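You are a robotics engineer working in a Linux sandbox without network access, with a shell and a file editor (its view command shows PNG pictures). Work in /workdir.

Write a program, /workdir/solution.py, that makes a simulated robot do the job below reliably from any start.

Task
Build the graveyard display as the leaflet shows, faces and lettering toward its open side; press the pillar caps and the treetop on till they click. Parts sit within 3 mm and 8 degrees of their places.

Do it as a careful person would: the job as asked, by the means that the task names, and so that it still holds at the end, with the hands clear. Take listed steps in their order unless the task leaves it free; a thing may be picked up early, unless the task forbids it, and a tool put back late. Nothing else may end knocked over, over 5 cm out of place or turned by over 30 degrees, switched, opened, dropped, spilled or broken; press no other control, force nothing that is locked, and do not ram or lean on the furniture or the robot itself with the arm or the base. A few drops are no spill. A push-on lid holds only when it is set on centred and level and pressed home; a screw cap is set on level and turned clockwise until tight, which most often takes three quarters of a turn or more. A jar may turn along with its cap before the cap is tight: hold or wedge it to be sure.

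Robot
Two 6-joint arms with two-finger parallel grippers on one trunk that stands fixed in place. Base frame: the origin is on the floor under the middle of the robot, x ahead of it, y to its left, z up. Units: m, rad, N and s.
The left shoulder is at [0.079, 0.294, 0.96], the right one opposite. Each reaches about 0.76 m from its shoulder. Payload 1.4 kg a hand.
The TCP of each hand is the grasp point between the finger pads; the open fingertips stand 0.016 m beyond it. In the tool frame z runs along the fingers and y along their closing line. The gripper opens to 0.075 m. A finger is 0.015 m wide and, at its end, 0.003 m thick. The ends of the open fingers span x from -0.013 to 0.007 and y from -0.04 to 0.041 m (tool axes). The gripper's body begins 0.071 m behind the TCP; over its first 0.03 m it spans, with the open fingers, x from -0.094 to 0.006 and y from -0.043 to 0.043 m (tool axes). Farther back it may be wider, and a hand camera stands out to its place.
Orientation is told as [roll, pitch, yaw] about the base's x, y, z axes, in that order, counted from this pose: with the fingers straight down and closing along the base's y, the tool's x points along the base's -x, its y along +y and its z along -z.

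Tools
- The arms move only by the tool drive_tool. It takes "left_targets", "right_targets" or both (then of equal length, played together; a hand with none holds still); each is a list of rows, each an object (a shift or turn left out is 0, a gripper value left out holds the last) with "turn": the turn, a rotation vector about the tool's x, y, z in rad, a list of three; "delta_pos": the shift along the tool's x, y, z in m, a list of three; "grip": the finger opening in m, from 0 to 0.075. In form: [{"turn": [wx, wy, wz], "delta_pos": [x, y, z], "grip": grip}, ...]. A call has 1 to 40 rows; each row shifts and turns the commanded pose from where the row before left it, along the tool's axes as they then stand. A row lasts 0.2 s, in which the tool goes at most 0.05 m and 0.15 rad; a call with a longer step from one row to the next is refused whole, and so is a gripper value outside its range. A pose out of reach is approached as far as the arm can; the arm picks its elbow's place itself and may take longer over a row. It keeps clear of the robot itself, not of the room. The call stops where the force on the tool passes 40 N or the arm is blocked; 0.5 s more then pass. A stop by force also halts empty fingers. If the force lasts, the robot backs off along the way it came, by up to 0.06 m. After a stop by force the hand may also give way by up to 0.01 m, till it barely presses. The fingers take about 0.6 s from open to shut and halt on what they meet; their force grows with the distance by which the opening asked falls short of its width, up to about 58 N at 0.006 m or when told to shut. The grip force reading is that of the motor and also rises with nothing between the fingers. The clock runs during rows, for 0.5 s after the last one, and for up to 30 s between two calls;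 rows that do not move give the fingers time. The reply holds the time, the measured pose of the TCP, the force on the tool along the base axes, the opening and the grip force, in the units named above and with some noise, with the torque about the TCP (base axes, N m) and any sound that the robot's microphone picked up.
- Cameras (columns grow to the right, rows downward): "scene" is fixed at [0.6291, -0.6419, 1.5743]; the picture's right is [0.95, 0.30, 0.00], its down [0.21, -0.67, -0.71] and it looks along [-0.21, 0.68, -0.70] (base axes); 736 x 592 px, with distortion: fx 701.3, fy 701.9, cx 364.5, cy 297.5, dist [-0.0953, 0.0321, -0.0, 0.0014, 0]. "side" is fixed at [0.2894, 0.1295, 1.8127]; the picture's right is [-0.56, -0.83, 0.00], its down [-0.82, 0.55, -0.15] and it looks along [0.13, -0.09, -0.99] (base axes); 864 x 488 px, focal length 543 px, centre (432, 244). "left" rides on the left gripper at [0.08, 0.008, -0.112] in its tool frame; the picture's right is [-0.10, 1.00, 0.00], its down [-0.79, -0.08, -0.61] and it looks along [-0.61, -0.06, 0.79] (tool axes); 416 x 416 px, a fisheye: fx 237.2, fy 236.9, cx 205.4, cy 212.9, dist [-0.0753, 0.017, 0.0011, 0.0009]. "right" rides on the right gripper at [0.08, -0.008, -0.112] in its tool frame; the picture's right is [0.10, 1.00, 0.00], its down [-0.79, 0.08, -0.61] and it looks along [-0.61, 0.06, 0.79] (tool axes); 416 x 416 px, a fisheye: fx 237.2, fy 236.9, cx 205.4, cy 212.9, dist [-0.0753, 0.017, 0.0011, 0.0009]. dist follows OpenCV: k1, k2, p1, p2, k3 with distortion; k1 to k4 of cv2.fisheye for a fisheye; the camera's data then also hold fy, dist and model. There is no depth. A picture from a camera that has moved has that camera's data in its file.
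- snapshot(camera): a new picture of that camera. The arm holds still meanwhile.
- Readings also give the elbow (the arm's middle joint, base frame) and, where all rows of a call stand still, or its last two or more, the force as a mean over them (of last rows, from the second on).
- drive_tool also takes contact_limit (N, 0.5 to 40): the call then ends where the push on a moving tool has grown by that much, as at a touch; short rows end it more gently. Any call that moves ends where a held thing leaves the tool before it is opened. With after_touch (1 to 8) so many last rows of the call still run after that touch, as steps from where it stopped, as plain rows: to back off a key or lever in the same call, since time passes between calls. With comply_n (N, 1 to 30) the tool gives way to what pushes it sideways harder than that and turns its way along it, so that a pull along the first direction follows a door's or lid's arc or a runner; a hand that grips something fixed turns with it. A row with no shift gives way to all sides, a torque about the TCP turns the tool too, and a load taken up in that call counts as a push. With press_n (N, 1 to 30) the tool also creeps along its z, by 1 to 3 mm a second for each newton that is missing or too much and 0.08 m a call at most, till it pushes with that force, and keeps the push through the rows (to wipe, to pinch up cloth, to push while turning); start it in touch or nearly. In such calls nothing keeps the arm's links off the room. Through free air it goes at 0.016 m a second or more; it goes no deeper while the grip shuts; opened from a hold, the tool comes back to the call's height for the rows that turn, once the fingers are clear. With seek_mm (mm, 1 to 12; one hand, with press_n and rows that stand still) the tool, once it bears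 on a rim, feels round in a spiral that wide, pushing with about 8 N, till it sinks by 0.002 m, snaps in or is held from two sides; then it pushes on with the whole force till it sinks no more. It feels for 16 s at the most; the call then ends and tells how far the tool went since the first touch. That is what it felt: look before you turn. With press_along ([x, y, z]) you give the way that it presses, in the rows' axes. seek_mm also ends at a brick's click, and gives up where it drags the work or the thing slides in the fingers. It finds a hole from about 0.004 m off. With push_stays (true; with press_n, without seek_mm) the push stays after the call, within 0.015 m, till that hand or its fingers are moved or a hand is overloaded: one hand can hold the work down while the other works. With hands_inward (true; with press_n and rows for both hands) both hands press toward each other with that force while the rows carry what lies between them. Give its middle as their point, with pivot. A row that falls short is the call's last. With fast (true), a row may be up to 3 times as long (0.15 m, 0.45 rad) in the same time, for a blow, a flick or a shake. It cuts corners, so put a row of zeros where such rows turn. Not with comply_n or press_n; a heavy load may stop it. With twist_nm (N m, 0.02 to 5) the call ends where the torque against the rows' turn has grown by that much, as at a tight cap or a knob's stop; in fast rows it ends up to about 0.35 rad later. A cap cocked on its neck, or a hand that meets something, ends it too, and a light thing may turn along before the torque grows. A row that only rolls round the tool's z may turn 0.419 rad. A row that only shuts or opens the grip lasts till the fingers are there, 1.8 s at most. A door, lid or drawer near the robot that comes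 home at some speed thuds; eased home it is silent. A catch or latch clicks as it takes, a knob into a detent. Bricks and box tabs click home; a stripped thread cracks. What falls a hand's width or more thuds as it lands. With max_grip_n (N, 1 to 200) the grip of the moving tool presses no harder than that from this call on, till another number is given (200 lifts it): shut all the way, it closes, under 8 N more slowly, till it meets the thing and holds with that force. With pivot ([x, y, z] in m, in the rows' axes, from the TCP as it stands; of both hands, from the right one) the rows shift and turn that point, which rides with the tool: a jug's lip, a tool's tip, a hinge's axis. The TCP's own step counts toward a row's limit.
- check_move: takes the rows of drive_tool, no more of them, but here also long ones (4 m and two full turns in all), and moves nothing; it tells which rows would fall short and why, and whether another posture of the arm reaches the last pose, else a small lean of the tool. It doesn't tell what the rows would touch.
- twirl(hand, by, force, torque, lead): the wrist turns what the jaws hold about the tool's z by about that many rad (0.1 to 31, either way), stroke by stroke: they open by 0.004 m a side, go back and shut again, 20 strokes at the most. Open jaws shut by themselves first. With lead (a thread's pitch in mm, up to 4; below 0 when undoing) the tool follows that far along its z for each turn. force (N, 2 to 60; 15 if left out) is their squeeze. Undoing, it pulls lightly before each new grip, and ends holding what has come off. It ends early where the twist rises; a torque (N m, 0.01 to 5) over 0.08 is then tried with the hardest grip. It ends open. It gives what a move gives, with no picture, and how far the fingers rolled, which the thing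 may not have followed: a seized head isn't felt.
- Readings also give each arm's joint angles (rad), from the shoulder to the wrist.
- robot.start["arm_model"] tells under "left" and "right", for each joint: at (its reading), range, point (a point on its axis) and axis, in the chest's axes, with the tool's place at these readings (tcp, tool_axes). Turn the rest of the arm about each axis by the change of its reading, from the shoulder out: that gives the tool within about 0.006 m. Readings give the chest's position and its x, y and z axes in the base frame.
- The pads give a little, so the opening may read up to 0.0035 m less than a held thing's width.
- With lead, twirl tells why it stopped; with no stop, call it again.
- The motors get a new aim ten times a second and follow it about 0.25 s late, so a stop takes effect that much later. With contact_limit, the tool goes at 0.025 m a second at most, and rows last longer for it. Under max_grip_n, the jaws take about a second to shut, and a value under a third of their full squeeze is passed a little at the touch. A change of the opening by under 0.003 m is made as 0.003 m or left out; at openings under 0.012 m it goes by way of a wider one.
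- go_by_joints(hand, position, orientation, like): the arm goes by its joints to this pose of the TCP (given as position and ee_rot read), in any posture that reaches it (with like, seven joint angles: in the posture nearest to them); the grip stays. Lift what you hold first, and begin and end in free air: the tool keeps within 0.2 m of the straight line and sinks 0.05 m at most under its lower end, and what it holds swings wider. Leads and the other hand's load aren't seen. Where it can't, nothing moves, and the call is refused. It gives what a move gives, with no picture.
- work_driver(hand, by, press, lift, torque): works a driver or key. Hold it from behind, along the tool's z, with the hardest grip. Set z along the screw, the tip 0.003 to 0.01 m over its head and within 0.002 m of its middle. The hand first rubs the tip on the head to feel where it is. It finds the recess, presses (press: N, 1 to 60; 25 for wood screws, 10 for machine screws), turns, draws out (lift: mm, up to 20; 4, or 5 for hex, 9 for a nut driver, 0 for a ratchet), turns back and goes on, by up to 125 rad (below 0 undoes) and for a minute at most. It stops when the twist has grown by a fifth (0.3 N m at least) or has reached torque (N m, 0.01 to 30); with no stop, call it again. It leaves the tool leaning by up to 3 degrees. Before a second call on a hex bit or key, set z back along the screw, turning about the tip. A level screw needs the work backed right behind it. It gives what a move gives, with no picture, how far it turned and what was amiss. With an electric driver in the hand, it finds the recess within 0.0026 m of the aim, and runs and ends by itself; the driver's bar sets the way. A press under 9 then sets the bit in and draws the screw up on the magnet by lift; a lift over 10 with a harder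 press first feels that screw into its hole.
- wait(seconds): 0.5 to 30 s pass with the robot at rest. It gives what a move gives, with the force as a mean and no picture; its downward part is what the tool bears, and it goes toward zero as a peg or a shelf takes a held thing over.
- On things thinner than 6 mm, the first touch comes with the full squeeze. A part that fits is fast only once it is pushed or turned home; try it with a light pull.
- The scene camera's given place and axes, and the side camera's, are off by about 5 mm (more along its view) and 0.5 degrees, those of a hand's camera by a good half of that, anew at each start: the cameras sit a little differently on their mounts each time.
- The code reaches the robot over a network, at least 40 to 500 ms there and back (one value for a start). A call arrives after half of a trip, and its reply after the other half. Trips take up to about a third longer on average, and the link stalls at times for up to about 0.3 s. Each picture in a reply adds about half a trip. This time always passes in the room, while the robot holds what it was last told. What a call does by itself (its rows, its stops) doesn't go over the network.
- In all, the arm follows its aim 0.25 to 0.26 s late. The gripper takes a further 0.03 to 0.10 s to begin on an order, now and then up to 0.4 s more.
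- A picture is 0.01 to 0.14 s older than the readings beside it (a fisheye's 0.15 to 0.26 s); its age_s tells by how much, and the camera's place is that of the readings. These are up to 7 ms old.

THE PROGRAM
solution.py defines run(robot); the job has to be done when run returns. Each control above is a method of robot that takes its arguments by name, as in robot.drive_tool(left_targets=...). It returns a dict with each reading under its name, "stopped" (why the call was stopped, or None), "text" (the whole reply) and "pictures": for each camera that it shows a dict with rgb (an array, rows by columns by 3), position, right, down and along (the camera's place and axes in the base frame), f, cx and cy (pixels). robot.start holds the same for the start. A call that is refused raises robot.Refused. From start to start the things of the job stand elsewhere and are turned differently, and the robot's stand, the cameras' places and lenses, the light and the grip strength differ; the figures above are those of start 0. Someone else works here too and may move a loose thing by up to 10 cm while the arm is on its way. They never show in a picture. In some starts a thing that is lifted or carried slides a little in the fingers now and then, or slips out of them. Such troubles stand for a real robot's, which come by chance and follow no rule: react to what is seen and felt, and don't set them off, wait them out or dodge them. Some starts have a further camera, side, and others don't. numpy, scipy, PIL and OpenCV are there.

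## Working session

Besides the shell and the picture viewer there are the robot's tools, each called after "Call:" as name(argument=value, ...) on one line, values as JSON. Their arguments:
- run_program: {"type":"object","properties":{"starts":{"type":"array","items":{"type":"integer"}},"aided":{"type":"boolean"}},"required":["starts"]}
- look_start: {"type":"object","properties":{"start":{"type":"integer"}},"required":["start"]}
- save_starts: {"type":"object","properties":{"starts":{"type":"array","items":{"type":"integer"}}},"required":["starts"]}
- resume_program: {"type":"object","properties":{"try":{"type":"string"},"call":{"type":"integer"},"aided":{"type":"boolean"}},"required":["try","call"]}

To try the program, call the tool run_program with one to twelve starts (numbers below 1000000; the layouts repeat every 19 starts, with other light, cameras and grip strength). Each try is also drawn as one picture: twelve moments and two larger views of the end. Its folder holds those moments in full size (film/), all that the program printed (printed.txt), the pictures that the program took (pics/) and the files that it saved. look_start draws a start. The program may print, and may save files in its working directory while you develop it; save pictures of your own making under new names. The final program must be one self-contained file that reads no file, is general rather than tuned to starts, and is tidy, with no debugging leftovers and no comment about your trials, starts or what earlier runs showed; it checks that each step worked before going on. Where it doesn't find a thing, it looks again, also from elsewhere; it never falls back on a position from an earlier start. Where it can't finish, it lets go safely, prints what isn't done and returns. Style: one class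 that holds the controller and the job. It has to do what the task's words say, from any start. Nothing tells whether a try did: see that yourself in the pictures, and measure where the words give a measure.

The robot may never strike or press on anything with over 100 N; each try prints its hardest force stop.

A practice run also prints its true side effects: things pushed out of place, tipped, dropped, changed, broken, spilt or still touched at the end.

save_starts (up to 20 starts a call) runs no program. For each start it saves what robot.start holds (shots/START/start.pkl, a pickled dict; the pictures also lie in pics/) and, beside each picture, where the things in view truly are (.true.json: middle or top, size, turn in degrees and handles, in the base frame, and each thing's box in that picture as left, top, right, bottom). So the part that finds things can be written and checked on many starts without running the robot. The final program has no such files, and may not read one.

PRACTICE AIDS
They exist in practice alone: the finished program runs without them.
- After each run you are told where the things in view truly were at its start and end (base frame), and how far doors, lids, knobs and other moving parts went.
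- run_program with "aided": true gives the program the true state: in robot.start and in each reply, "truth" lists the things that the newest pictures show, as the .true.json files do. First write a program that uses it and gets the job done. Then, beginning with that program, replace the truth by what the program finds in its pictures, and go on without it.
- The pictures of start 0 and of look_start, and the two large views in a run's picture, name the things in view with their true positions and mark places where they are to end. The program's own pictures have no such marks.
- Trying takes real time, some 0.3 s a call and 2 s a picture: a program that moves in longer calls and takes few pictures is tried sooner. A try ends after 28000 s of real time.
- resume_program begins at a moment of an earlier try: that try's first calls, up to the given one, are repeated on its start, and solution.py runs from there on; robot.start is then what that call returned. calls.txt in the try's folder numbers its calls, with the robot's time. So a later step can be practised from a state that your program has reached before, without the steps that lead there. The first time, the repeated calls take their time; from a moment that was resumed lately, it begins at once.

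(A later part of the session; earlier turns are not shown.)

```bash
cd /workdir; cat src/d_arms.py; sed -n 150,232p src/b_things.py
```

```text
# ---------------------------------------------------------------- the arms

JOINT_LOW = np.array([-2.583, -1.536, 0.035, -1.536, 0.035, -2.059])
JOINT_HIGH = np.array([3.019, 2.059, 3.054, 1.536, 3.107, 2.059])
JOINT_READINGS = [0, 1, 3, 4, 5, 6]
JOINT_LAG = np.array([4.3, 18.0, 9.0, 10.5, 8.8, 7.6]) * 1e-3
JOINT_PLAY = np.array([2.7, 1.5, 1.5, 1.5, 1.5, 1.5]) * 1e-3
AIM_NOISE = np.diag(np.repeat([0.5 * MM, 0.0025], 3) ** 2)
UPPER_ARM, FOREARM, ELBOW_BEND = 0.264, np.hypot(0.245, 0.06), np.arctan2(0.06, 0.245)
WRIST_TO_TOOL = np.array([0.044, 0, 0.1664])
LINKS = np.array([pose(offset) for offset in ((0, 0, 0), (0.02, 0, 0), (0, 0, UPPER_ARM), (-0.06, 0, 0.245),
                                              (0, 0, 0.074), (0, 0, 0), WRIST_TO_TOOL)])
JOINT_AXES = np.array([2, 1, 1, 1, 0, 2])
JOINT_STIFFNESS = np.array([80.0, 80.0, 75.0, 10.0, 10.0, 10.0])
LINK_MASSES = [(1, (0, 0, 0.13), 1.2), (2, (-0.05, 0, 0.12), 0.9), (3, (0, 0, 0.06), 0.4), (4, (0, 0, 0.03), 0.35),
               (5, (0.005, 0, 0.07), 0.7)]
CAMERA_MOUNTS = {1: pose((0.08, 0.008, -0.1116), turn((-0.4950, -0.5468, 1.6012))),
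                 -1: pose((0.08, -0.008, -0.1116), turn((-0.5330, -0.4824, 1.4158)))}
DOWNWARD = np.diag([-1.0, 1.0, -1.0])

# What lies between a joint's reading and its true angle, in mrad, as mean and spread: wander with the
# posture, offset, sag per N m, play against the last motion, and play taken up by the wrist's weight.
FLAW_MEANS = np.r_[np.zeros(12), 0.74, 0, 5, 6, -2.7, -0.8, -0.1, -0.4, -1.2, -0.8, 2.2, 0.9, 0.7] * 1e-3
FLAW_SPREADS = np.r_[0.6, 0.6, 0.7, 1.5, 1.5, 1.5, 7, 9, 9, 40, 25, 40, 0.3, 0.7, 1.4, 6, 0.9, 0.5, 0.4, 0.6, 0.8, 0.8,
                     1, 0.7, 0.7] * 1e-3

# How far a joint trails its command, in mrad: friction at no load and per N m, and sag per N m of the three pitch joints.
FRICTION = np.array([(4.3, 4.5, 3.5, 10.3, 8.3, 7.6), (0, 1.32, 1.1, 0.5, 4, 0)]) * 1e-3
LAG_MEANS = np.r_[np.ones(6), -0.3e-3, -0.55e-3, -2e-3]
LAG_SPREADS = np.r_[np.full(6, 0.13), 0.2e-3, 0.4e-3, 3e-3]


def arm_root(side):
    return pose((0.06, 0.3 * side, 0.96))


def arm_frames(side, q):
    """The frames of the six joints and of the tool, from the arm's root, for one or many sets of angles."""
    angles = (np.asarray(q) - [0, 0, 0, 0, np.pi / 2, 0]) * [-side, 1, 1, 1, -side, -side]
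    frames = np.broadcast_to(LINKS, angles.shape[:-1] + LINKS.shape).copy()
    joints, i, j = np.arange(6), (JOINT_AXES + 1) % 3, (JOINT_AXES + 2) % 3
    frames[..., joints, i, i] = frames[..., joints, j, j] = np.cos(angles)
    frames[..., joints, j, i], frames[..., joints, i, j] = np.sin(angles), -np.sin(angles)
    for k in range(1, 7):
        frames[..., k, :, :] = frames[..., k - 1, :, :] @ frames[..., k, :, :]
    return frames


def joint_axes(side, frames):
    return np.array([-side * UP, frames[1, :3, 1], frames[2, :3, 1], frames[3, :3, 1], -side * frames[4, :3, 0],
                     -side * frames[5, :3, 2]])


def arm_jacobian(side, frames):
    axes = joint_axes(side, frames)
    return np.vstack([np.cross(axes, frames[6, :3, 3] - frames[:6, :3, 3]).T, axes.T])


def solve_arm(side, tools):
    """Joint angles for tool poses given from the arm's root, and how much the stretched arm has to spare."""
    turns = tools[..., :3, :3]
    wrist = tools[..., :3, 3] - turns @ WRIST_TO_TOOL
    bearing = np.arctan2(wrist[..., 1], wrist[..., 0])
    c, s = np.cos(bearing)[..., None], np.sin(bearing)[..., None]
    ahead, across = c * turns[..., 0, :] + s * turns[..., 1, :], c * turns[..., 1, :] - s * turns[..., 0, :]
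    swing = np.arcsin(np.clip(-across[..., 2], -1, 1))
    pitch = np.arctan2(ahead[..., 2], turns[..., 2, 2]) % (2 * np.pi)
    roll = np.arctan2(across[..., 0], across[..., 1])
    x = np.hypot(wrist[..., 0], wrist[..., 1]) - 0.02 - 0.074 * np.sin(pitch)
    y = wrist[..., 2] - 0.074 * np.cos(pitch)
    span = np.hypot(x, y)
    bend = np.arccos(np.clip((span ** 2 - UPPER_ARM ** 2 - FOREARM ** 2) / (2 * UPPER_ARM * FOREARM), -1, 1))
    shoulder = np.arctan2(x, y) - np.arctan2(FOREARM * np.sin(bend), UPPER_ARM + FOREARM * np.cos(bend))
    q = np.stack([-side * bearing, shoulder, bend + ELBOW_BEND, pitch - shoulder - bend - ELBOW_BEND,
                  np.pi / 2 - side * swing, -side * roll], -1)
    return q, UPPER_ARM + FOREARM - span


def joint_loads(side, q):
    frames = arm_frames(side, q)
    moments = np.zeros((6, 3))
    for link, centre, mass in LINK_MASSES:
        moments[:link + 1] += 9.81 * mass * (apply(frames[link], centre) - frames[:link + 1, :3, 3])
    axes = joint_axes(side, frames)
    return moments[:, 0] * axes[:, 1] - moments[:, 1] * axes[:, 0]


def flaw_table(side, q, way):
    """The matrix that turns an arm's flaws into errors of its joint angles."""
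    load = joint_loads(side, q)
    return np.hstack([np.eye(6), np.eye(6), np.diag(load)[:, 1:5], np.diag(way), np.diag(np.tanh(load / 0.03))[:, 3:]])


def lag_table(side, q, way):
    """The matrix that turns an arm's lags into the lead that each joint's command needs."""
    load = joint_loads(side, q)
    return np.hstack([np.diag(way * (FRICTION[0] + FRICTION[1] * np.abs(load))), np.diag(load)[:, 1:4]])


def hand_turn(bearing, tilt):
    """A hand that points down, then is tilted so that its fingers reach out toward the bearing."""
    return rot_z(bearing) @ rot_y(-tilt) @ DOWNWARD


def lever(offset):
    """The matrix that carries a nudge about one point over to a point this far from it."""
    out = np.eye(6)
    out[:3, 3:] = -skew(offset)
    return out


def both(rotation):
    return np.kron(np.eye(2), rotation)


TABLE = 0.74
ROUND = 24
X, Y, Z = np.eye(3)


def make_kind(name, shape, turns, pinches=(), rests=(), rights=0, bulk=None, rough=0.2, vivid=1.0, face=(), tips=()):
    """turns: in how many yaws it looks the same. pinches: middle, yaw of the closing line (None for any) and width.

    rests: what points up when it lies on the table. rights: from what lean, in degrees, it falls upright.
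    rough: by how many mm the model is off. vivid: how well its paints stand out from the table.
    face: marks that tell its front, as dark spots, plain spots beside them, their normal and their contrast.
    tips: pinches at its very top, for the pads' lower edges when the arm is stretched out level."""
    rests = [np.array(up) / norm(up) for up in (Z, *rests)]
    return Record(name=name, shape=shape, turns=turns, pinches=pinches, rights=rights, bulk=bulk or shape, grasps=None,
                  rough=rough * MM, vivid=vivid, face=face, tips=tips, rests=rests, usual=rests[name == "treetop"],
                  points=skin(bulk or shape, 0.006),
                  dots=dotted(shape, 240 if shape.radius < 0.06 else 900))


def upright_pinches(heights, yaw, width):
    return [((0, 0, z), yaw, width) for z in heights]


KINDS = {kind.name: kind for kind in [
    make_kind("plinth", plinth_shape(), 1, [((*(a + b) / 2, 24), np.arctan2(*(b - a)[::-1]) / DEG, norm(b - a) + 5.4)
                                            for a, b in zip(PEGS, PEGS[1:])], rough=0.08),
    make_kind("rack", rack_shape(), 2), make_kind("stand", stand_shape(), 1), make_kind("leaflet", leaflet_shape(), 1),
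    make_kind("yellow pumpkin", pumpkin_shape("yellow", (7.5, 9.8, 11.3, 11.2, 9.2, 5), 18.3, 23.6), ROUND,
              upright_pinches([8], None, 23), [X, (1, 0, -1)], 20, rough=0.4),
    make_kind("orange pumpkin", pumpkin_shape("orange", (8, 12.3, 14.7, 14.6, 12, 5), 23.5, 28.8), ROUND,
              upright_pinches([11], None, 30), [X, (1, 0, -1)], 20, rough=0.4),
    make_kind("mound", mound_shape(), 2, upright_pinches([10, 19.5], 0, 24) + upright_pinches([10, 19.5], 90, 32),
              [X, Y, -Z], 20, rough=0.3),
    make_kind("cross", cross_shape(), 2, upright_pinches([26, 41, 51], 90, 8) + upright_pinches([26, 53], 0, 12)
              + [((0, y, 41.5), 0, 28) for y in (0, -3, 3)], [Y], tips=[((0, 0, 53.5), 0, 12), ((0, 0, 53.5), 90, 8)]),
    make_kind("headstone", headstone_shape(), 1, upright_pinches([28, 42], 90, 10) + upright_pinches([22], 0, 30)
              + [((0, y, 34), 0, 30) for y in (0, -3, 3)],
              [X, -X, Y, -Y], face=[([(x, -5, z) for x in np.arange(-9, 10, 1.5) for z in (38.5, 41, 43.5)],
                                     [(x, -5, z) for x in np.arange(-8, 9, 2) for z in (21, 24, 47.5)], -Y, 0.16)]),
    make_kind("doll", doll_shape(), 1, upright_pinches([15.5], None, 22), [X, -X, -Y, (0, 1, 0.2)],
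              bulk=model([solid(lathe([(11.5, 0), (11.5, 20), (10, 38), (5, 45)], sides=16), "dress"),
                          solid(block(0, -10, 21, 16, 0, 7), "white")]), rough=0.5, vivid=0.5),
    make_kind("ghost", ghost_shape(), 1, upright_pinches([12, 20], None, 22), [X, -X, Y, -Y], rough=0.4,
              face=[([(x, y, z)], [(0.9 * x, 0.9 * y, z + 4.5), (x, y, z - 4.5), (x - 3.8, y + 1, z), (x + 3.8, y + 1, z)],
                     np.array([x, y, 2]) / norm([x, y, 2]), 0.6)
                    for x, y, z in ((-3.85, -8.9, 28.9), (3.85, -8.9, 28.9), (0, -10.3, 21.9))]),
    make_kind("trunk", trunk_shape(), ROUND, upright_pinches([26, 40, 54], None, 14), [X],
              tips=[((0, 0, 57.5), None, 12.3), ((0, 0, 64.5), None, 5.6)]),
    make_kind("pillar", pillar_shape(), 4, upright_pinches([24, 37, 49], 0, 18), [X],
              tips=[((0, 0, 53.5), 0, 18), ((0, 0, 53.5), 45, 25)]),
    make_kind("fence", fence_shape(), 2, [((x, 0, 39), 90, 4) for x in (0, -30, 30)], [Y],
              bulk=model([solid(block(0, 0, 125, 4, 0, 44), "iron")]), rough=0.12),
    make_kind("cap", cap_shape(), ROUND, upright_pinches([7], None, 23.4), [X, (0.9, 0, -0.42)], 30),
    make_kind("treetop", treetop_shape(), 1, upright_pinches([6], None, 17),
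              [(-0.06, -0.99, 0.1), (0.89, 0.44, 0.1), (-0.8, 0.6, 0.1)], rough=0.4)]}


def make_seat(name, kind, x, y, z, depth, yaw=0, on=(), base="plinth"):
    """A place for a part on a base: how deep the part goes in, and the seats whose parts carry it."""
    return Record(name=name, kind=KINDS[kind], place=pose(np.array([x, y, z]) * MM, rot_z(yaw * DEG)),
                  depth=depth * MM, on=on, base=base, clicks=kind in ("cap", "treetop"))


CORNERS = {"back left": (-68, 68), "back right": (68, 68), "front left": (-68, -68), "front right": (68, -68)}
SEATS = [make_seat(kind, kind, x, y, z, 12 if z == 4 else 11) for kind, x, y, z in (
    ("yellow pumpkin", -36, -42, 16), ("orange pumpkin", 42, -6, 16), ("mound", 4, 4, 4), ("cross", 42, 38, 4),
    ("headstone", 4, 38, 4), ("doll", 6, -46, 16), ("ghost", -38, -2, 16), ("trunk", -36, 36, 4))]
SEATS += [make_seat(corner + " pillar", "pillar", x, y, 4, 12) for corner, (x, y) in CORNERS.items()]
SEATS += [make_seat("back fence", "fence", 0, 68, 16, 45.5, 0, ("back left pillar", "back right pillar")),
          make_seat("left fence", "fence", -68, 0, 16, 45.5, 90, ("front left pillar", "back left pillar")),
          make_seat("right fence", "fence", 68, 0, 16, 45.5, 90, ("front right pillar", "back right pillar"))]
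SEATS += [make_seat(corner + " cap", "cap", x, y, 61.5, 7.2, 0, (corner + " pillar",)) for corner, (x, y) in CORNERS.items()]
SEATS += [make_seat("treetop", "treetop", -36, 36, 65.4, 9.6, 0, ("trunk",))]

SLOTS = [make_seat(f"slot {k + 2}", "fence", 0, k * 38.2, 4, 10.6, base="rack") for k in (-1, 0, 1)]
SLOTS += [make_seat(kind + " slot", kind, x, 0, 4, 9, base="stand") for kind, x in (("headstone", -51.9), ("cross", 7.5), ("trunk", 61.8))]

SEAT_DOUBT = np.array([1, 1, 1.5, 2.5, 2.5, 4])
RACK_PLAY = np.array([1.5, 0.5, 0, 2, 0, 0.2])
STAND_ON_BENCH = pose((0.3885, 0.003, 0))
LANDMARKS = dotted(model([solid(block(215, -85, 680, 330, -1, 0), "table"), BENCH.solids[2]] + KINDS["rack"].shape.solids
                         + moved(KINDS["stand"].shape.solids, STAND_ON_BENCH)), 2400)
LEAFLET_FOOT = dotted(model([solid([(i * 210, j + 35 * k, 99 * k) for i in (-1, 1) for j in (0, 1) for k in (0, 1)], "paper")]), 1500)
```

```bash
cd /workdir; cat src/d_grasps.py; cat tools/dry.py; cat tools/sv.py
```

```text
# ---------------------------------------------------------------- room for the arm

def row_of_balls(start, end, radius, count):
    return np.c_[np.linspace(start, end, count), np.full(count, radius)] * MM


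def finger_balls(fine):
    """Balls (x, y, z, radius) that cover the finger on the tool's +y side when the hand is shut."""
    tip, stem = hand_shape(1, 0).solids[:2]
    groups = [(skin(model([tip]), 0.0035 if fine else 0.01), 0), (skin(model([stem]), 0.009 if fine else 0.02), 1.5 * MM)]
    return np.vstack([np.c_[points, np.full(len(points), radius)] for points, radius in groups]
                     + [row_of_balls((-70, y, -67), (-96, y, -67), 6, 4) for y in (8, 20)])


FINGER_BALLS = {fine: finger_balls(fine) for fine in (False, True)}
PALM_BALLS = np.vstack([row_of_balls((-2, y, -81), (-88, y, -81), 12, 6) for y in (-34, -12, 12, 34)]
                       + [row_of_balls((-44, 0, -100), (-44, 0, -175), 32, 4), row_of_balls((-82, 0, -98), (0, 0, 0), 18, 1)])
LINK_BALLS = [(1, row_of_balls((0, 0, 130), (0, 0, 264), 42, 4)), (2, row_of_balls((-55, 0, 30), (-60, 0, 245), 38, 7)),
              (3, row_of_balls((0, 0, 40), (-62, 0, 68), 43, 2))]


def hand_balls(sides, gap, fine):
    """Balls that cover the hand, with the camera as it sits on the given sides, in the tool's frame."""
    finger = FINGER_BALLS[fine] + [0, gap / 2, 0, 0]
    cameras = [row_of_balls((-10, 0, -112), (75, 8 * side, -121), 8, 9) for side in sides]
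    cameras += [row_of_balls((88.5, 9 * side, -123), (0, 0, 0), 17, 1) for side in sides]
    return np.vstack([finger, finger * [1, -1, 1, 1], PALM_BALLS] + cameras)


def lowest_of_hand(tools, gaps):
    """Roughly, the height of the hand's lowest point in each of many poses."""
    ups, fingers = tools[:, 2], np.array([(6.3, 2.7, 15.5), (-4.8, 2.7, 15.5), (-20.9, 5.3, -4.3), (-100, 22, -63)]) * MM
    heights = ups[:, ::2] @ fingers[:, ::2].T - np.abs(ups[:, 1:2]) * (fingers[:, 1] + gaps[:, None] / 2)
    return ups[:, 3] + np.minimum(heights.min(1), ups[:, :3] @ (0.0885, 0, -0.123) - 0.02)


def carried(places, balls):
    """The middles of the balls for each of many poses, as x, y and z tables."""
    rows = np.moveaxis(places[:, :3], 1, 0).astype(np.float32)
    return rows @ np.c_[balls[:, :3], np.ones(len(balls))].T.astype(np.float32)


def make_obstacle(shape, place, margin=0.0):
    solids = moved(shape.solids, place)
    lows, highs = (np.array([pick(part.corners, 0) for part in solids]) for pick in (np.min, np.max))
    return Record(solids=solids, lows=lows, highs=highs, margin=margin)


def clearance(middles, radii, obstacles, horizon=0.02):
    """For each row of balls, the least room between them and the obstacles, up to a horizon."""
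    room = np.full(middles.shape[1], horizon)
    low, high = (middles - radii).min(2), (middles + radii).max(2)
    for obstacle in obstacles:
        reach = horizon + obstacle.margin
        start, end = obstacle.lows.min(0)[:, None] - reach, obstacle.highs.max(0)[:, None] + reach
        rows = np.flatnonzero(np.all((high > start) & (low < end), 0))
        if not len(rows):
            continue
        near = middles[:, rows]
        row, ball = np.nonzero(np.all((near + radii > start[..., None]) & (near - radii < end[..., None]), 0))
        points = near[:, row, ball]
        gaps = np.full(len(row), reach)
        for part, start, end in zip(obstacle.solids, obstacle.lows, obstacle.highs):
            boxed = np.maximum(start[:, None] - points, points - end[:, None]).max(0) - radii[ball]
            close = np.flatnonzero(boxed < gaps)
            outside = (part.normals @ points[:, close] - part.offsets[:, None]).max(0) - radii[ball[close]]
            gaps[close] = np.minimum(gaps[close], np.maximum(outside, boxed[close]))
        np.minimum.at(room, rows[row], gaps - obstacle.margin)
    return room


# ---------------------------------------------------------------- grasps

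PAD_SPOTS = np.array([(-0.5, 0, 10.5), (-2, 0, 4), (0.3, 0, 13.5)]) * MM
PAD_EDGE = np.array([4.5, 0, 11]) * MM
OPENING = 9 * MM
WIDE = 75 * MM
STAND_OFF = 45 * MM
HOVER = 26 * MM
FINGERTIPS = np.array([0.75, 0, 15.5]) * MM
FORK = np.array([0, -1.5, 20.5]) * MM
FORK_PRESSES = np.array([pose(FORK, hand_turn(yaw * DEG, 15 * DEG)) @ pose(-FINGERTIPS) for yaw in (0, 180, 50, 230, 117, 297)])
FENCE_HOLDS = np.array([pose((x, 0, 0.039), hand_turn(yaw * DEG, tilt * DEG)) @ pose(-PAD_SPOTS[0])
                        for x, yaw, tilt in product((-0.03, 0, 0.03), (0, 180), (0, 20, 40))])
PAST_TWIGS = [((0, 0, z), closing + 180 * (tilt > 0), tilt, 17)
              for z, closing, tilt in product((4, 6), range(-6, 10, 3), (-57, -54, -51, -48, -34, -31, 70, 73, 76, 79))]
FENCE_LEANS = (0, -8, 8, -14, 14, -19, 19, -23, 23, -26, 26, -30, 30)


def pad_spots(kind):
    """Where on the pads a kind may be held. The pads' very ends would squeeze a rod out."""
    return PAD_SPOTS[:{"fence": 1, "trunk": 2}.get(kind.name, 3)]


def room_round(kind, tools, gaps, back):
    """The room that the fingers, opened so wide and drawn back so far, have beside the thing that they pinch."""
    room, own = np.zeros(len(tools)), [make_obstacle(kind.bulk, np.eye(4))]
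    for gap in np.unique(gaps):
        balls, alike = hand_balls((-1, 1), gap, True), np.flatnonzero(gaps == gap)
        for rows in np.array_split(alike, 1 + len(alike) // 300):
            room[rows] = clearance(carried(tools[rows] @ pose(-Z * back), balls), balls[:, 3], own, 0.002)
    return room


def make_grasps(kind, families):
    """A table of pinches by family and variant. Any variant of a family leaves the thing held alike.

    A family gives the hold and poses askew to it from which the thing settles into it, the width, and the spot on the pads."""
    tools, widths, spots = (np.array(column) for column in zip(*families))
    kept = room_round(kind, tools[:, 0], widths, 0) > -1.6 * MM
    tools, widths, spots = tools[kept], widths[kept], spots[kept]
    skews = np.linalg.norm(np.cross(tools[:, :, :3, 1], tools[:, :1, :3, 1]), axis=-1)
    openings = widths[:, None] + OPENING + np.round(12 * skews) * 2 * MM
    middles = tools[:, 0, :3, 3] + (tools[:, 0, :3, :3] @ spots[..., None])[..., 0]
    costs = (spots[:, 2:] > 12 * MM) + skews / (8 * DEG) + (skews / 0.36) ** 6 + (8 + 60 * skews) * np.abs(middles[:, :1])
    costs += 250 * np.abs(middles[:, 1:2]) * (kind.name != "plinth")
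    for column, back in product(range(tools.shape[1]), (0, 0.012, 0.026)):
        rows = np.flatnonzero(np.isfinite(costs[:, 0] + costs[:, column]))
        room = room_round(kind, tools[rows, column], openings[rows, column], back)
        costs[rows, column] += np.where(room > 0.3 * MM, 2 - room / MM, np.inf)
    kept = np.isfinite(costs[:, 0])
    columns = np.tile(np.arange(tools.shape[1]), kind.turns)
    spins = np.repeat([pose(rotation=rot_z(2 * np.pi * k / kind.turns)) for k in range(kind.turns)], tools.shape[1], 0)
    return Record(tools=spins @ tools[kept][:, columns], held=spins @ tools[kept, :1], openings=openings[kept][:, columns],
                  costs=costs[kept][:, columns], widths=widths[kept], spots=spots[kept], leaning=columns > 0, spins=spins)


def grasp_table(kind):
    """The usual ways to pinch a kind."""
    if not kind.grasps:
        leans, pinches, families = FENCE_LEANS if kind.name == "fence" else (0,), PAST_TWIGS * (kind.name == "treetop"), []
        for middle, yaw, width in kind.pinches:
            yaws = np.arange(12, 372, 15) if yaw is None else np.arange(yaw, yaw + 360, 90 if kind.turns == 4 else 180)
            pinches += product([middle], yaws[yaws - yaws[0] < 360 / kind.turns], range(-180, 180, 10), [width])
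        for (middle, closing, tilt, width), spot in product(pinches, pad_spots(kind)):
            attitude = hand_turn((closing - 90) * DEG, tilt * DEG)
            tools = [pose(np.multiply(middle, MM), rot_x(lean * DEG) @ attitude) @ pose(-spot) for lean in leans]
            families.append((tools, width * MM, spot))
        kind.grasps = make_grasps(kind, families)
    return kind.grasps


def settled_lines(kind, yaw, lines):
    """For fingers that close askew along these lines of a thing's frame: the lines along which they end up holding it."""
    bearings = np.arctan2(lines[:, 1], lines[:, 0])
    if yaw is not None:
        bearings -= wrap(bearings - yaw * DEG, np.pi / 2 if kind.turns == 4 else np.pi)
    return np.c_[np.cos(bearings), np.sin(bearings), np.zeros(len(lines))]


def with_hold(grasps, hold, width, spot):
    """The table with a hand's present hold as its first family."""
    tools, row = grasps.spins @ hold, np.zeros(len(grasps.spins))
    first = dict(tools=tools, held=tools, openings=row + width + OPENING, costs=row, widths=width, spots=spot)
    return Record(leaning=grasps.leaning, **{name: np.concatenate([[value], getattr(grasps, name)]) for name, value in first.items()})


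def make_move(arm, grasps, family, variant):
    return Record(arm=arm, width=grasps.widths[family], spot=grasps.spots[family],
                  grasp=grasps.tools[family, variant], held=grasps.held[family, variant],
                  opening=grasps.openings[family, variant], leaning=grasps.leaning[variant])


def approaches(tools, rise):
    """The tool poses, and poses on the ways to them along the fingers and from above."""
    return np.array([tools] + [way for k in (0.4, 1) for way in (tools @ pose(-Z * k * STAND_OFF), pose(Z * k * rise) @ tools)])


def resting(shape, rotation, x, y, floor=TABLE):
    """The pose of a shape that is turned so and lies on a floor with its middle over x, y."""
    middle = rotation @ shape.middle
    return pose((x - middle[0], y - middle[1], floor - (shape.corners @ rotation[2]).min()), rotation)


exec(open('/workdir/tools/off.py').read())
os.chdir('/workdir/tmp/out')
class Dry(Dev):
    quiet=True
    def follow(s,arm,path,rest=0,free=True,**o):
        arm.angles=arm.command=path[-1]; s.robot.n+=1
        if o.get('grip') is not None: arm.gap=o['grip']
        return {'stopped':None}
    def send(s,arm,commands,grip=None,**o):
        if grip is not None: arm.gap=grip or s.width
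    width=0
    def pinch(s,thing,move):
        s.width=move.width
        try: Builder.pinch(s,thing,move)
        finally: s.width=0
    def draw_out(s,*a): pass
    def snapshot(s,arm): return None
    def track(s,*a): return True
    def track_held(s,*a): pass
    def screened(s,*a): return False
    def watch_plinth(s,v): return True
    def notice_gaps(s,v): pass
    def inspect(s,t):
        if t.signs[36]>t.signs[0]+.3 and t.kind.name=='headstone': t.place=t.place@FACE_SPINS[36]
        t.faced=True
    def audit(s): pass
    def search(s,t): t.searches+=1
    def keep(s,tag): pass
    def click(s,*a): return True
    def insert(s,thing,seat,move):
        arm=move.arm; goal=s.seat_pose(seat)@pose(rotation=s.seat_pose(seat)[:3,:3].T@(move.tool@inverse(move.held))[:3,:3])@inverse(thing.place)
        s.travel(arm,shifted(goal,Z*(seat.depth+HOVER))); s.check_room(arm,goal,move.width,[thing]); s.glide(arm,goal); thing.fast=seat.kind.name=='cap'
    def note(s,what,*a):
        if what=='trouble':
            s.log.append((str(a[0]) if type(a[0]) is RuntimeError else __import__('traceback').format_exc(-3))+':'+(s.busy.kind.name if s.busy else ''))
            if len(s.log)>s.stop: raise KeyboardInterrupt
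        if what=='plan': s.costs.append((a[1],a[2].cost))
        if what in('plan','trouble','drag','handle','fork') and not s.quiet: Dev.note(s,what,*a)
def dry(run,n=None,quiet=True,stop=8,go=True):
    fs=sorted(glob.glob(f'/workdir/runs/{run}/state_*.pkl')); f=[x for x in fs if int(x[-8:-4])>=25][0] if n is None else [x for x in fs if int(x[-8:-4])<=n][-1]
    s=restored(Dry,NoRobot(),f); s.quiet,s.log,s.costs,s.stop,s.surveyed=quiet,[],[],stop,True
    for a in s.arms:
        if 'fixed' in run: a.angles=a.command=s.readings_for(a,pose((0.28,0.45*a.side,0.98),hand_turn(0,15*DEG))); a.parked=True
    for t in s.things: t.failures=0 if n is None else t.failures; t.setbacks=0
    if not go: return s
    t0=time.process_time()
    try: s.build()
    except KeyboardInterrupt: print('gave up at',next(x.name for x in SEATS if not s.done(x)))
    print(run,'moves',len(s.costs),'drags',s.drags,'cpu %.0f'%(time.process_time()-t0),dict(Counter(s.log)),[(n,round(float(c))) for n,c in s.costs if c>4],flush=True)
    return s
RUNS={k:f'fixed{k}' for k in range(19)}
def why(s,t,st=None,top=6):
    g=grasp_table(t.kind); st=st or s.source_station(t,g); obs=s.obstacles([t]); names=['beam','furn']+[x.kind.name for x in s.things if x is not t and not x.lost]
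    print(t.kind.name,f1(st.place[:3,3]*1e3),'up',f1(st.place[2,:3]),'yaw %.0f'%(yaw_of(st.place)/DEG),'hopeful',np.isfinite(st.costs).sum((1,2)))
    for i,arm in enumerate(s.arms):
        I=np.argwhere(np.isfinite(st.costs[i])); I=I[s.chance.permutation(len(I))[:400]]; rows=[]
        for f,v in I:
            T=st.place@g.tools[f,v]; P,strain=s.strain(arm,approaches(T[None],st.rise)[:,0]); rows.append((s.room_for(arm,P,g.openings[f,v],obs).min()-9*np.isinf(strain.max()),f,v,T,P,strain))
        rows.sort(key=lambda r:-r[0]); seen=set()
        for r,f,v,T,P,strain in rows:
            k=(round(lean_of(T),1),round(np.arctan2(T[1,2],T[0,2]),1))
            if k in seen or len(seen)>=top: continue
            seen.add(k); own=s.room_for(arm,P,g.openings[f,v],[])
            print('  ',arm.name,'tilt %.0f bear %.0f z%.0f'%(180-lean_of(T)/DEG,np.arctan2(T[1,2],T[0,2])/DEG,apply(g.held[f,v],g.spots[f])[2]*1e3),'strain %.1f %.1f'%(strain[0],strain.max()),'tab %.1f'%(own.min()*1e3),[(n,round(float(q.min())*1e3),int(q.argmin())) for n,o in zip(names,obs) for q in [s.room_for(arm,P,g.openings[f,v],[o])] if q.min()<min(own.min()-1e-4,.003)][:3])
def route_why(s,arm,goal,gap):
    other=s.other(arm); names=['beam','furn']+[x.kind.name for x in s.things if x is not arm.held and not x.lost]+['other']
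    obs=s.obstacles([arm.held])+[s.arm_obstacle(other,s.posture(other),other.gap,0.03)]; load=apply(arm.held.place,arm.held.kind.points) if arm.held else None
    for nm,q in (('start',s.posture(arm)),('goal',goal)):
        T=arm.root.place@arm_frames(arm.side,q)[6]; own=s.room_for(arm,q[None],gap,[],False,load,.03)[0]
        print('   ',arm.name,nm,f1(T[:3,3]*1e3),'tilt %.0f'%(180-lean_of(T)/DEG),q.round(2),'held' if arm.held else '','gap %.0f own %.0f'%(gap*1e3,own*1e3),[(n,round(float(r)*1e3)) for n,o in zip(names,obs) for r in s.room_for(arm,q[None],gap,[o],False,load,.03) if r<min(own,.02)-1e-4])
def _route(s,arm,goal,gap,strictness):
    r=Builder.route(s,arm,goal,gap,strictness)
    if r is None and strictness<.31 and len(s.log)<2: route_why(s,arm,goal,gap)
    return r
Dry.route=_route
if __name__=='__main__' and 'dry.py' in sys.argv[0]:
    for k in [int(x) for x in sys.argv[1:] if x!='v'] or RUNS: dry(RUNS[k],quiet='v' not in sys.argv)
# survey replay: exec(open('/workdir/tools/sv.py').read()); s,views=replay('047_start123')
exec(open('/workdir/tools/off.py').read())
def replay(run,quiet=True,cls=None):
    s=load(run,0) if not quiet else restored(cls or Dev,NoRobot(),f'/workdir/runs/{run}/state_0000.pkl'); s.pics=False; R=Replay(run)
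    if quiet: s.note=lambda *a:None
    end=sorted(int(f[-8:-4]) for f in glob.glob(f'/workdir/runs/{run}/state_*'))[1]
    views=[]; last=None
    for n in sorted(k for k in R.files if k<=end):
        v=shot2(s,R,n)
        if v.arm is not last:
            s.study_hand(v)
            if not (s.watch_plinth(v) and (not s.rack.lost or s.find_bench(v))): print('overview failed',n); continue
            views.append(s.observe(v,False)); s.find_leaflet(views); last=v.arm
        else: views.append(s.observe(v))
    s.find_leaflet(views)
    return s,views
```

```bash
cd /workdir; grep -h "found" runs/047_start*/printed.txt | grep -E "fence|cross|headstone|trunk" | head -90; sed -n 1,80p tools/dev.py
```

```text
# ======================= dev harness
import pickle, os, time, resource
np.set_printoptions(precision=2, suppress=True, linewidth=200)
T0, LIMIT = time.time(), 4500
D6 = np.array([1e3] * 3 + [1 / DEG] * 3)
def extra(r): return [l for l in r['text'].split('\n') if not (l.startswith(('left_', 'right_', 'chest', 't:', 'drive_tool t', 'wait t', 'go_by_joints t', 'stops so far')) or 'joints allow' in l)]
def show(im, s=4, g=0.7):
    im = (255 * (np.clip(im, 0, 255) / 255.) ** g).astype(np.uint8)[::-1, ::-1, ::-1]
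    return cv2.resize(im, None, fx=s, fy=s, interpolation=cv2.INTER_CUBIC if s >= 1 else cv2.INTER_AREA)
def trio(v, c, s=3):
    b = c.box; return np.hstack([show(v.image[b[1]:b[3], b[0]:b[2]], s), show(c.painting, s), show(128 + 3 * c.error * v.usable[b[1]:b[3], b[0]:b[2], None], s, 1)])
class Tap:
    def __init__(s, robot): s.r = robot; s.start = robot.start; s.Refused = robot.Refused; s.n = 0; s.truth = robot.start.get('truth'); s.t = 0; s.pic = None
    def __getattr__(s, name):
        f = getattr(s.r, name)
        def g(**k):
            r = f(**k); s.n += 1; s.t = r.get('t', s.t)
            if r.get('truth'): s.truth = r['truth']
            if name == 'snapshot': s.pic = r['pictures'][k['camera']]
            return r
        return g
NAMES = {'plinth': 'plinth', 'yellow': 'yellow pumpkin', 'orange': 'orange pumpkin', 'mound': 'mound', 'cross': 'cross', 'headstone': 'headstone', 'doll': 'doll', 'ghost': 'ghost', 'trunk': 'trunk', 'pillar': 'pillar', 'fence': 'fence'}
def truths(T):
    T = T['things'] if isinstance(T, dict) else T
    return [([v for k, v in NAMES.items() if k in t['name']][0], pose([*t['centre'][:2], t['centre'][2] - t['size'][2] / 2], rot_z(t['yaw'] * DEG))) for t in T]
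MIDS = {'yellow pumpkin': (0, 0, .012), 'orange pumpkin': (0, 0, .0145), 'doll': (0, -.0025, .0225), 'ghost': (0, 0, .0195)}
def f1(a): return '[' + ' '.join('%.1f' % x for x in np.ravel(a)) + ']'
class Dev(Builder):
    pics = True
    def __init__(s, robot): Builder.__init__(s, Tap(robot))
    def follow(s, arm, path, rest=0, free=True, **o):
        a0, c0 = arm.angles.copy(), arm.command.copy(); s.sent = []
        r = Builder.follow(s, arm, path, rest, free, **o)
        with open('moves.pkl', 'ab') as f: pickle.dump(dict(n=s.robot.n, side=arm.side, a0=a0, c0=c0, path=np.array(path), sent=np.array(s.sent), a1=arm.angles.copy(), c1=arm.command.copy(), rest=rest, free=free, lags=arm.lags.copy(), force=arm.force, held=bool(arm.held)), f)
        s.sent = []
        return r
    def send(s, arm, commands, grip=None, **o): s.sent = getattr(s, 'sent', []) + list(commands); return Builder.send(s, arm, commands, grip, **o)
    def put(s, k, T, sp): t = [t for t in s.all(k) if t.lost][0]; s.reset(t, None, T, sp); t.faced = True; return t
    def from_truth(s):
        for k, T in truths(s.robot.truth):
            T[2, 3] = TABLE + (.004 if k in ('fence', 'cross', 'trunk') else 0)
            if k == 'doll': T = T @ pose((0, .0025, 0))
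            s.put(k, T, [2, 2, .1, .06, .06, 1] if k != 'plinth' else [1, 1, .01, .01, .01, .6])
        f = s.all('fence'); P = np.mean([t.place for t in f], 0); P = pose([*P[:2, 3], TABLE], f[0].place[:3, :3] @ rot_z(np.pi * (f[0].place[1, 0] > 0))); s.put('rack', P, [2, 2, .1, .06, .06, 1])
        s.put('stand', P @ pose((.3885, .003, 0)), [2, 2, .1, .06, .06, 1]); s.put('leaflet', P @ pose((.19, .105, 0)), [1] * 6)
    def all(s, k): return [t for t in s.things if t.kind.name == k]
    def say(s, *a): print(s.robot.n, *a)
    def bearing(s, arm, p): d = np.asarray(p)[:2] - arm_root(arm.side)[:2, 3]; return np.arctan2(d[1], d[0])

    def note(s, what, *a):
        if what == 'track':
            v, t, f = a
            s.say(' ', t.kind.name, f'q{f.misfit:.2f} s{f.surprise:.1f} b{f.backing:.2f}' if f else 'none', s.err(t), *(['held', f1(t.place[:3, 3] * 1e3)] if t is v.arm.held else []))
            if f and s.pics: b = f.copy.box; cv2.imwrite(f'{s.robot.n:03d}_{t.kind.name.split()[0]}.png', trio(v, f.copy, min(3, 300 / max(b[2] - b[0], b[3] - b[1]))))
        elif what == 'reply':
            e = extra(a[0])
            if e or a[0]['stopped']: s.say('  !', a[0]['stopped'], e)
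        elif what == 'lag':
            if a[1] > 25: s.say('  lag', f1(a[0] * 1e3), 's%.0f' % a[1])
        elif what == 'opinion': s.say('  opinion', a[0].kind.name, f'q{a[1].misfit:.2f} s{a[1].surprise:.1f} b{a[1].backing:.2f}', f1(a[2]))
        elif what == 'gap': s.say('GAP', a[0].kind.name, f1(s.where(a[0])[:3, 3] * 1e3), f'{a[1]:.0f}/{a[2]:.0f}')
        elif what == 'landed': s.say('  landed', f1(a[0] * D6), f1(a[1].force))
        elif what == 'grip': s.say(f'  grip {a[0].gap*1e3:.1f} of {a[1].width*1e3:.1f}, {a[0].squeeze} N')
        elif what in ('try', 'down', 'hover'): s.say(' ', what, f1(a[0] * 1e3 - [0, 0, a[2].depth * 1e3 * (what != 'down')]), 'aside', f1(a[1][:2] * 1e3), 'F', a[3].force[2])
        elif what == 'placed':
            d = difference(s.relate(s.plinth, a[0])[0], a[1].place) * D6; d[5] = wrap(d[5], 360 / a[0].kind.turns); s.say('PLACED', a[1].name, f1(d), *a[2:])
        elif what == 'found': s.say('FOUND', a[0].kind.name, f1(s.where(a[0])[:3, 3] * 1e3), 'up', f1(s.where(a[0])[2, :3]), 'yaw %.0f' % (yaw_of(s.where(a[0])) / DEG), f1(a[1]), s.err(a[0]))
        elif what == 'plan':
            t, name, m = a
            s.say(f'PLAN t{s.robot.t:.0f} cpu{time.process_time():.0f}', name + ('' if t.kind.name in name else ':' + t.kind.name), f1(s.where(t)[:2, 3] * 1e3), *([m.arm.name, f'cost {m.cost:.1f} DUMP {f1(m.tool[:3,3]*1e3)}' if not hasattr(m, 'grasp') else f'cost {m.cost:.1f} to {m.seat.name if m.seat else f1((m.tool@inverse(m.held))[:2,3]*1e3)} tilts {180-lean_of(s.where(t) @ m.grasp)/DEG:.0f} {180-lean_of(m.tool)/DEG:.0f} w{m.width*1e3:.0f} z{apply(m.held,m.spot)[2]*1e3:.0f} lean {m.leaning}'] if m else ['NONE']))
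        elif what == 'keep':
            s.keep(a[0])
            if time.time() - T0 > LIMIT: raise KeyboardInterrupt
        elif what == 'trouble': s.say('TROUBLE', a[0] if type(a[0]) is RuntimeError else 'BUG ' + __import__('traceback').format_exc(-4))
        else: s.say(what.upper() if what in ('trouble', 'drag', 'faced', 'audit') else '  ' + what, *[f1(x) if isinstance(x, np.ndarray) else '%.2f' % x if isinstance(x, float) else x for x in a])
    def err(s, t):
        T = s.robot.truth; T = T['things'] if isinstance(T, dict) else T or []
        C = [np.array(x['centre']) for x in T if t.kind.name.split()[0] in x['name']]; P = [np.array(x['centre']) for x in T if 'plinth' in x['name']]
```

```bash
cd /workdir; cat src/c_vision2.py; sed -n 60,150p src/b_things.py
```

```text
# ---------------------------------------------------------------- telling things by their paint and outline

HUE_SPREADS = (np.hypot(0.018, 0.23 * np.linalg.norm(PAINT_TONES[:, 1:], axis=1))
               + 0.09 * np.maximum(-PAINT_TONES[:, 0] - 0.7, 0))
MARKS = np.array([paint in ("text", "groove", "ink", "writing", "iron", "bark") for paint in PAINTS], np.float32)
PLAIN = np.array([paint in ("table", "wood", "label") for paint in PAINTS], np.float32)


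def tones_of(image):
    logs = np.log(blurred(image, 0.9) + 4)
    return np.stack([np.log(blurred(image @ LUMA, 0.6) + 4), logs[..., 0] - logs[..., 1], logs[..., 2] - logs[..., 1]], -1)


def table_tone(image, usable):
    """The tone of the table's top: the bluest of the large bright patches in a view of it."""
    tones = tones_of(image)[usable]
    tones = tones[tones[:, 0] > np.percentile(tones[:, 0], 35)]
    tone = tones[np.argsort(tones[:, 2] - tones[:, 1])[int(0.93 * len(tones))]]
    for _ in range(5):
        tone = np.median(tones[np.linalg.norm(tones[:, 1:] - tone[1:], axis=1) < 0.04], 0)
    return tone


def paint_colours(table):
    """The colours of all paints in a camera that gives the table this tone."""
    tones = PAINT_TONES + table
    colours = np.exp(np.c_[tones[:, 1], np.zeros(len(tones)), tones[:, 2]])
    return colours * (np.exp(tones[:, 0]) / (colours @ LUMA))[:, None] - 4


def traits_of(image, table):
    """For each pixel: its tone less that of the table nearby, how much it looks like part of a thin dark mark,
    and how far an edge may have smeared its hue."""
    tones = tones_of(image) - table
    light = np.ascontiguousarray(tones[..., 0])
    dip = np.clip((cv2.morphologyEx(light, cv2.MORPH_BLACKHAT, np.ones((9, 9))) - 0.1) / 0.25, 0, 1)
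    edge = blurred(cv2.morphologyEx(light, cv2.MORPH_GRADIENT, np.ones((3, 3))), 1.0)
    bare = ((np.hypot(tones[..., 1], tones[..., 2]) < 0.03) & (edge < 0.15) & (light > -1)).astype(np.float32)
    tones[..., 0] -= smoothed(light * bare, 14) / (smoothed(bare, 14) + 0.02)
    return np.dstack([tones, dip, 0.2 * np.maximum(edge - 0.08, 0)]).reshape(-1, 5).astype(np.float16)


def likeness(traits, paints, rise=1.0):
    """How well pixels agree with paints on faces that look upward by rise: from 0 to 1."""
    traits = traits.astype(np.float32)
    off = traits[..., :3] - PAINT_TONES[paints]
    light = off[..., 0] - 0.27 * (rise - 1)
    distance = ((light * np.where(light > 0, 4.5, 2.4 + 4 * PLAIN[paints])) ** 2
                + (off[..., 1] ** 2 + off[..., 2] ** 2) / (HUE_SPREADS[paints] ** 2 + traits[..., 4] ** 2))
    alike = 1 / (1 + (distance / 6) ** 2)
    return alike + traits[..., 3] * (MARKS[paints] * (1 - alike) - PLAIN[paints] * alike)


def expect(view, bodies, afresh=True):
    """Note in a view how near the bodies are at each pixel, and how well they or the table account for it."""
    if afresh:
        view.explained = np.maximum(view.bare, np.float32(0.75))
        view.nearness = np.where(view.usable, np.float32(0), np.float32(1e3)).ravel()
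    nearness, faces = (layer.ravel() for layer in draw(view.lens, bodies, (0, 0, view.lens.width, view.lens.height), False))
    pixels = np.flatnonzero(nearness > view.nearness)
    paints = np.concatenate([body.shape.paints for body in bodies])[faces[pixels] - 1]
    rises = np.concatenate([body.shape.normals @ (view.pose @ body.place)[2, :3] for body in bodies])[faces[pixels] - 1]
    known = np.flatnonzero((paints > 0) & (paints < CLUTTER))
    fitting = np.where(paints >= CLUTTER, np.float32(0.75), np.float32(0))
    fitting[known] = likeness(view.traits[pixels[known]], paints[known], rises[known])
    view.explained[pixels] = np.maximum(fitting, view.bare[pixels])
    view.nearness[pixels] = nearness[pixels]


def glimpse(view, points):
    """The pixel numbers of points (x, y and z tables in the camera's frame), their distances, and which are in sight."""
    columns, rows = project(view.lens, *points)
    distances = np.sqrt(points[0] ** 2 + points[1] ** 2 + points[2] ** 2)
    inside = (columns > 0) & (columns < view.lens.width - 1) & (rows > 0) & (rows < view.lens.height - 1)
    pixels = np.where(inside, (rows + 0.5).astype(np.int32) * view.lens.width + (columns + 0.5).astype(np.int32), 0)
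    return pixels, distances, inside & ((distances - 5 * MM) * view.nearness[pixels] < 1)


def support(views, dots, places):
    """For each pose of a shape: how many pixels it accounts for better than the known scene does, less those
    that it accounts for worse; how many it covers; and how many of these have its paint."""
    if len(places) * len(dots.paints) > 2e5:
        return np.hstack([support(views, dots, half) for half in np.array_split(places, 2)])
    totals = np.zeros((3, len(places)))
    rises = places[:, 2, :3].astype(np.float32) @ (dots.normals / np.linalg.norm(dots.normals, axis=0))
    for view in views:
        seen = np.moveaxis((inverse(view.pose) @ places)[:, :3], 1, 0).astype(np.float32)
        points = seen[..., :3] @ dots.points + seen[..., 3:]
        facing = -np.sum(points * (seen[..., :3] @ dots.normals), 0)
        owners, numbers = np.nonzero(facing > 0)
        pixels, distances, clear = glimpse(view, points[:, owners, numbers])
        owners, numbers, pixels = owners[clear], numbers[clear], pixels[clear]
        areas = facing[owners, numbers] * view.lens.fx ** 2 / distances[clear] ** 3
        alike = likeness(view.traits[pixels], dots.paints[numbers], rises[owners, numbers])
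        alike = np.where(dots.paints[numbers] >= CLUTTER, 0.75 * (1 - view.bare[pixels]), alike)
        explained = view.explained[pixels]
        for total, share in zip(totals, (alike - explained - 0.3 * (1 - alike) * (1 - explained), 1, alike)):
            total += np.bincount(owners, areas * share, len(places))
    return totals


def climb(views, dots, places, spread, chance, tries=14, rounds=8):
    """Move each pose to where the views support it best, by shrinking random steps about the shape's middle.

    The first steps are random mixtures of the rows of spread."""
    for scale in np.geomspace(1, 0.15, rounds):
        steps = scale * chance.normal(size=(len(places), tries, len(spread))) @ spread
        steps[:, 0] = 0
        turns = Rotation.from_rotvec(steps[..., 3:].reshape(-1, 3)).as_matrix().reshape(len(places), tries, 3, 3)
        trials = np.repeat(places[:, None], tries, 1)
        trials[..., :3, :3] = turns @ trials[..., :3, :3]
        trials[..., :3, 3] += steps[..., :3] + (places[:, None, :3, :3] - trials[..., :3, :3]) @ dots.middle
        gains = support(views, dots, trials.reshape(-1, 4, 4))[0].reshape(len(places), tries)
        places = trials[np.arange(len(places)), gains.argmax(1)]
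    return places


def sliding(shift, spin):
    """Steps on a level floor, of so many mm and degrees."""
    return tumbling(shift, spin)[[0, 1, 5]]


def tumbling(shift, spin):
    """Steps in all directions, of so many mm and degrees."""
    return np.diag(np.repeat([shift, spin], 3) * UNITS)


def best_of(views, dots, places, count):
    """The poses that the views support best."""
    return places[np.argsort(-support(views, dots, places)[0])[:count]]


def best_turned(views, kind, place, chance):
    """The best supported of the poses that a part can take on the same spot by turning on its floor."""
    views = sorted(views, key=lambda view: -support([view], kind.dots, place[None])[1, 0])[:7]
    spins = np.arange(0, 360 / (kind.turns if lean_of(place) < 10 * DEG else 1), 30) * DEG
    places = np.array([turned_about(place, apply(place, kind.shape.middle), Z * spin) for spin in spins])
    places = best_of(views, kind.dots, climb(views, kind.dots, places, sliding(3, 10), chance, 12, 5), 3)
    return best_of(views, kind.dots, climb(views, kind.dots, places, sliding(1.5, 7), chance, 20), 1)[0]


GROUND_RISE = 5 * MM
LOW_VIEW, HIGH_VIEW = 70 * MM, 110 * MM
GROUND_COLUMNS = len(np.arange(-0.122, 0.56, 0.003))
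HEIGHT_CELLS = 200
SIGHT_STEPS = np.array([20, 30, 42, 56, 75, 100, 130, 170, 220]) * MM
SIDES = np.array([rot_z(yaw * DEG) @ rot_y(-40 * DEG) @ X for yaw in range(0, 360, 45)])
JITTERS = np.array([pose((x, y, 0)) for x, y in product((-1.8 * MM, 0, 1.8 * MM), repeat=2)])


def height_cells(points):
    cells = np.clip(((points[..., :2] + (0, 0.7)) / 0.007).astype(int), 0, HEIGHT_CELLS - 1)
    return cells[..., 0], cells[..., 1]


FACE_SPINS = np.array([pose(rotation=rot_z(spin)) for spin in np.arange(0, 360, 5) * DEG])


def face_evidence(view, kind, places):
    """For each pose of a thing: how much the view speaks for the marks of its face being where that pose has them."""
    evidence = np.zeros(len(places))
    seen = np.moveaxis((inverse(view.pose) @ places)[:, :3], 1, 0)
    for marks, plain, normal, contrast in kind.face:
        points = seen[..., :3] @ (np.r_[marks, plain].T * MM) + seen[..., 3:]
        pixels, distances, clear = glimpse(view, points)
        light = view.traits[pixels, 0].astype(float)
        darker = np.median(light[:, len(marks):], 1) - light[:, :len(marks)].mean(1)
        facing = -np.sum(points[..., 0] * (seen[..., :3] @ normal), 0) / distances[:, 0]
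        weight = clear.all(1) * np.clip(2 * facing - 0.4, 0, 1) * np.minimum(0.22 / distances[:, 0], 1) ** 2
        evidence += weight * np.clip(darker / contrast - 0.5, -0.5, 1) / len(kind.face)
    return evidence




def pumpkin_shape(paint, radii, height, top):
    profile = zip(radii, np.array([0, 0.13, 0.36, 0.6, 0.85, 1]) * height)
    return model([solid(lathe(profile, sides=14), paint),
                  solid(lathe([(2.6, height - 2), (1.6, top)], sides=6), "stalk")])


def ghost_shape():
    sheet = solid(lathe([(11.8, 0), (9.7, 27), (8.8, 33), (6.5, 37), (3.5, 39)], sides=16), "white")
    eyes = [solid(egg((s * 3.85, -8.3, 28.9), (1.7, 1.2, 2.2), 6), "ink") for s in (-1, 1)]
    return model([sheet, solid(egg((0, -9.5, 21.9), (1.8, 1.2, 2.5), 6), "ink")] + eyes)


def doll_shape():
    solids = [solid(lathe([(11, 0), (11.5, 3), (10.4, 11), (7.3, 20.5)], sides=14), "dress"),
              solid(egg((0, -0.2, 32.1), (10.5, 10.5, 10.5)), "white"),
              solid(egg((0, 0, 0), (13.3, 12.8, 9.1)) @ rot_x(-0.75).T + (0, 4.5, 35.9), "hair"),
              solid(lathe([(10.5, 21), (9.5, 24)], sides=10), "white"),
              solid(egg((0, -10.6, 32.9), (1.5, 1, 1.3), 6), "hair")]
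    for s in (-1, 1):
        solids += [solid(limb((s * 9.6, -1.4, 17.7), (s * 10.5, -7.4, 9.4), 2.3, 2.3, 6), "white"),
                   solid(limb((s * 5.8, -6, 4.2), (s * 7.9, -16, 3.9), 3.1, 3.1, 6), "white"),
                   solid(egg((s * 8, -17, 4.6), (3.1, 2.6, 4.6), 6), "ink"),
                   solid(egg((s * 3.9, -9, 35.3), (1.3, 1, 1.3), 6), "ink")]
    return model(solids)


def fence_shape():
    solids = [solid(block(s * 59.7, 0, 5.6, 3.6, 0, 44), "iron") for s in (-1, 1)]
    solids += [solid(block(0, 0, 123, 4, low, high), "iron") for low, high in ((4, 8), (30, 33.3))]
    for x in np.arange(-5, 6) * 9.83:
        solids += [solid(block(x, 0, 1.9, 1.9, 4, 39.2), "iron"),
                   solid(block(x, 0, 3.9, 1.9, 39, 39.2) + [(x, 0, 44)], "iron")]
    return model(solids)


def rack_shape():
    slots = [solid(block(0, k * 38.2, 128, 5.6, 4, 30), "bare") for k in (-1, 0, 1)]
    return model([solid(block(0, 0, 142.6, 107.4, 0, 14.6), "wood", slots)])


def stand_shape():
    slots = [block(-51.9, 0, 31.4, 11, 4, 30), block(7.5, 0, 14, 9, 4, 30), lathe([(8.7, 4), (8.7, 30)], 61.8, 0, 14)]
    return model([solid(block(0, 0, 156, 40, 0, 13), "wood", [solid(slot, "bare") for slot in slots])])


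def leaflet_shape(x=0.0, y=0.0):
    """A leaning card on its easel, from the middle of its foot."""
    card = [(x + i * 210, y + j + 99 * k, 280 * k) for i in (-1, 1) for j in (0, 3) for k in (0, 1)]
    return model([solid(card, "paper"), solid(block(x, y + 68, 420, 130, 0, 3) + card[1::2], "other")])


def bench_shape():
    """The table, the wall and the other kit, from the middle of the fence rack."""
    return model([solid(block(500, -2, 1250, 500, -30, 0), "table"), solid(block(500, 455, 2400, 400, -100, 900), "other"),
                  solid(block(533.5, -102.5, 47, 195, 0, 14), "wood"), solid(block(533, -125, 22, 130, 14, 32), "other"),
                  solid(lathe([(4, 14), (4, 95)], 533, -18, 6), "wood"), solid(egg((533, -18, 106), (19, 19, 23), 8), "other"),
                  solid(block(840, -95, 520, 270, 0, 35), "other"), solid(block(840, -40, 400, 110, 0, 90), "other")]
                 + leaflet_shape(740, 110).solids)


def hand_shape(side, gap):
    """The two fingers and their slides, in the tool's frame."""
    def section(z, outer, far, inner):
        return [(x, y, z) for x in (6.3, far) for y in (inner, outer)]

    def slab(x0, x1, y0, y1, z0, z1):
        return [(x, y, z) for x in (x0, x1) for y in (y0, y1) for z in (z0, z1)]

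    def finger(points, s):
        return solid([(x, side * s * (gap / MM / 2 + y), z) for x, y, z in points], "hand")

    solids = []
    knuckle = section(-4.3, 5.3, -20.9, 0.6)
    for s, upper in ((1, section(-51.3, 24, -59.5, 3.2) + section(-70.7, 24.5, -75.5, 4.2)),
                     (-1, section(-55.1, 25.8, -62.6, 3.4) + section(-62.7, 25.3, -68.9, 3.8))):
        solids += [finger(section(15.5, 2.75, -4.8, 0.4) + section(9.3, 4.5, -10.9, 0.5) + knuckle, s),
                   finger(knuckle + upper, s)]
    return model(solids + [finger(slab(7, -12, -34.6, 5, -64.5, -70.7), 1), finger(slab(7, -12, -34.6, -6, -70.7, -78), 1),
                           finger(slab(-80, 0, 4, 24.5, -70.7, -66.7), 1)])


PALM = model([solid(block(-40, 0, 96, 92, -99, -73), "hand"), solid(lathe([(33, -95), (33, -170)], -44, 0, 12), "hand")])


BEAM = model([solid(block(60, 0, 270, 900, 815, 900), "hand"), solid(lathe([(45, 900), (45, 1900)], 10, 0, 8), "hand")])
BENCH = bench_shape()
FURNITURE = model(bench_shape().solids[1:])
OPEN_TABLE = model([solid(block(700, 0, 1000, 2000, 710, 740), "table")])
TABLE = 0.74
```

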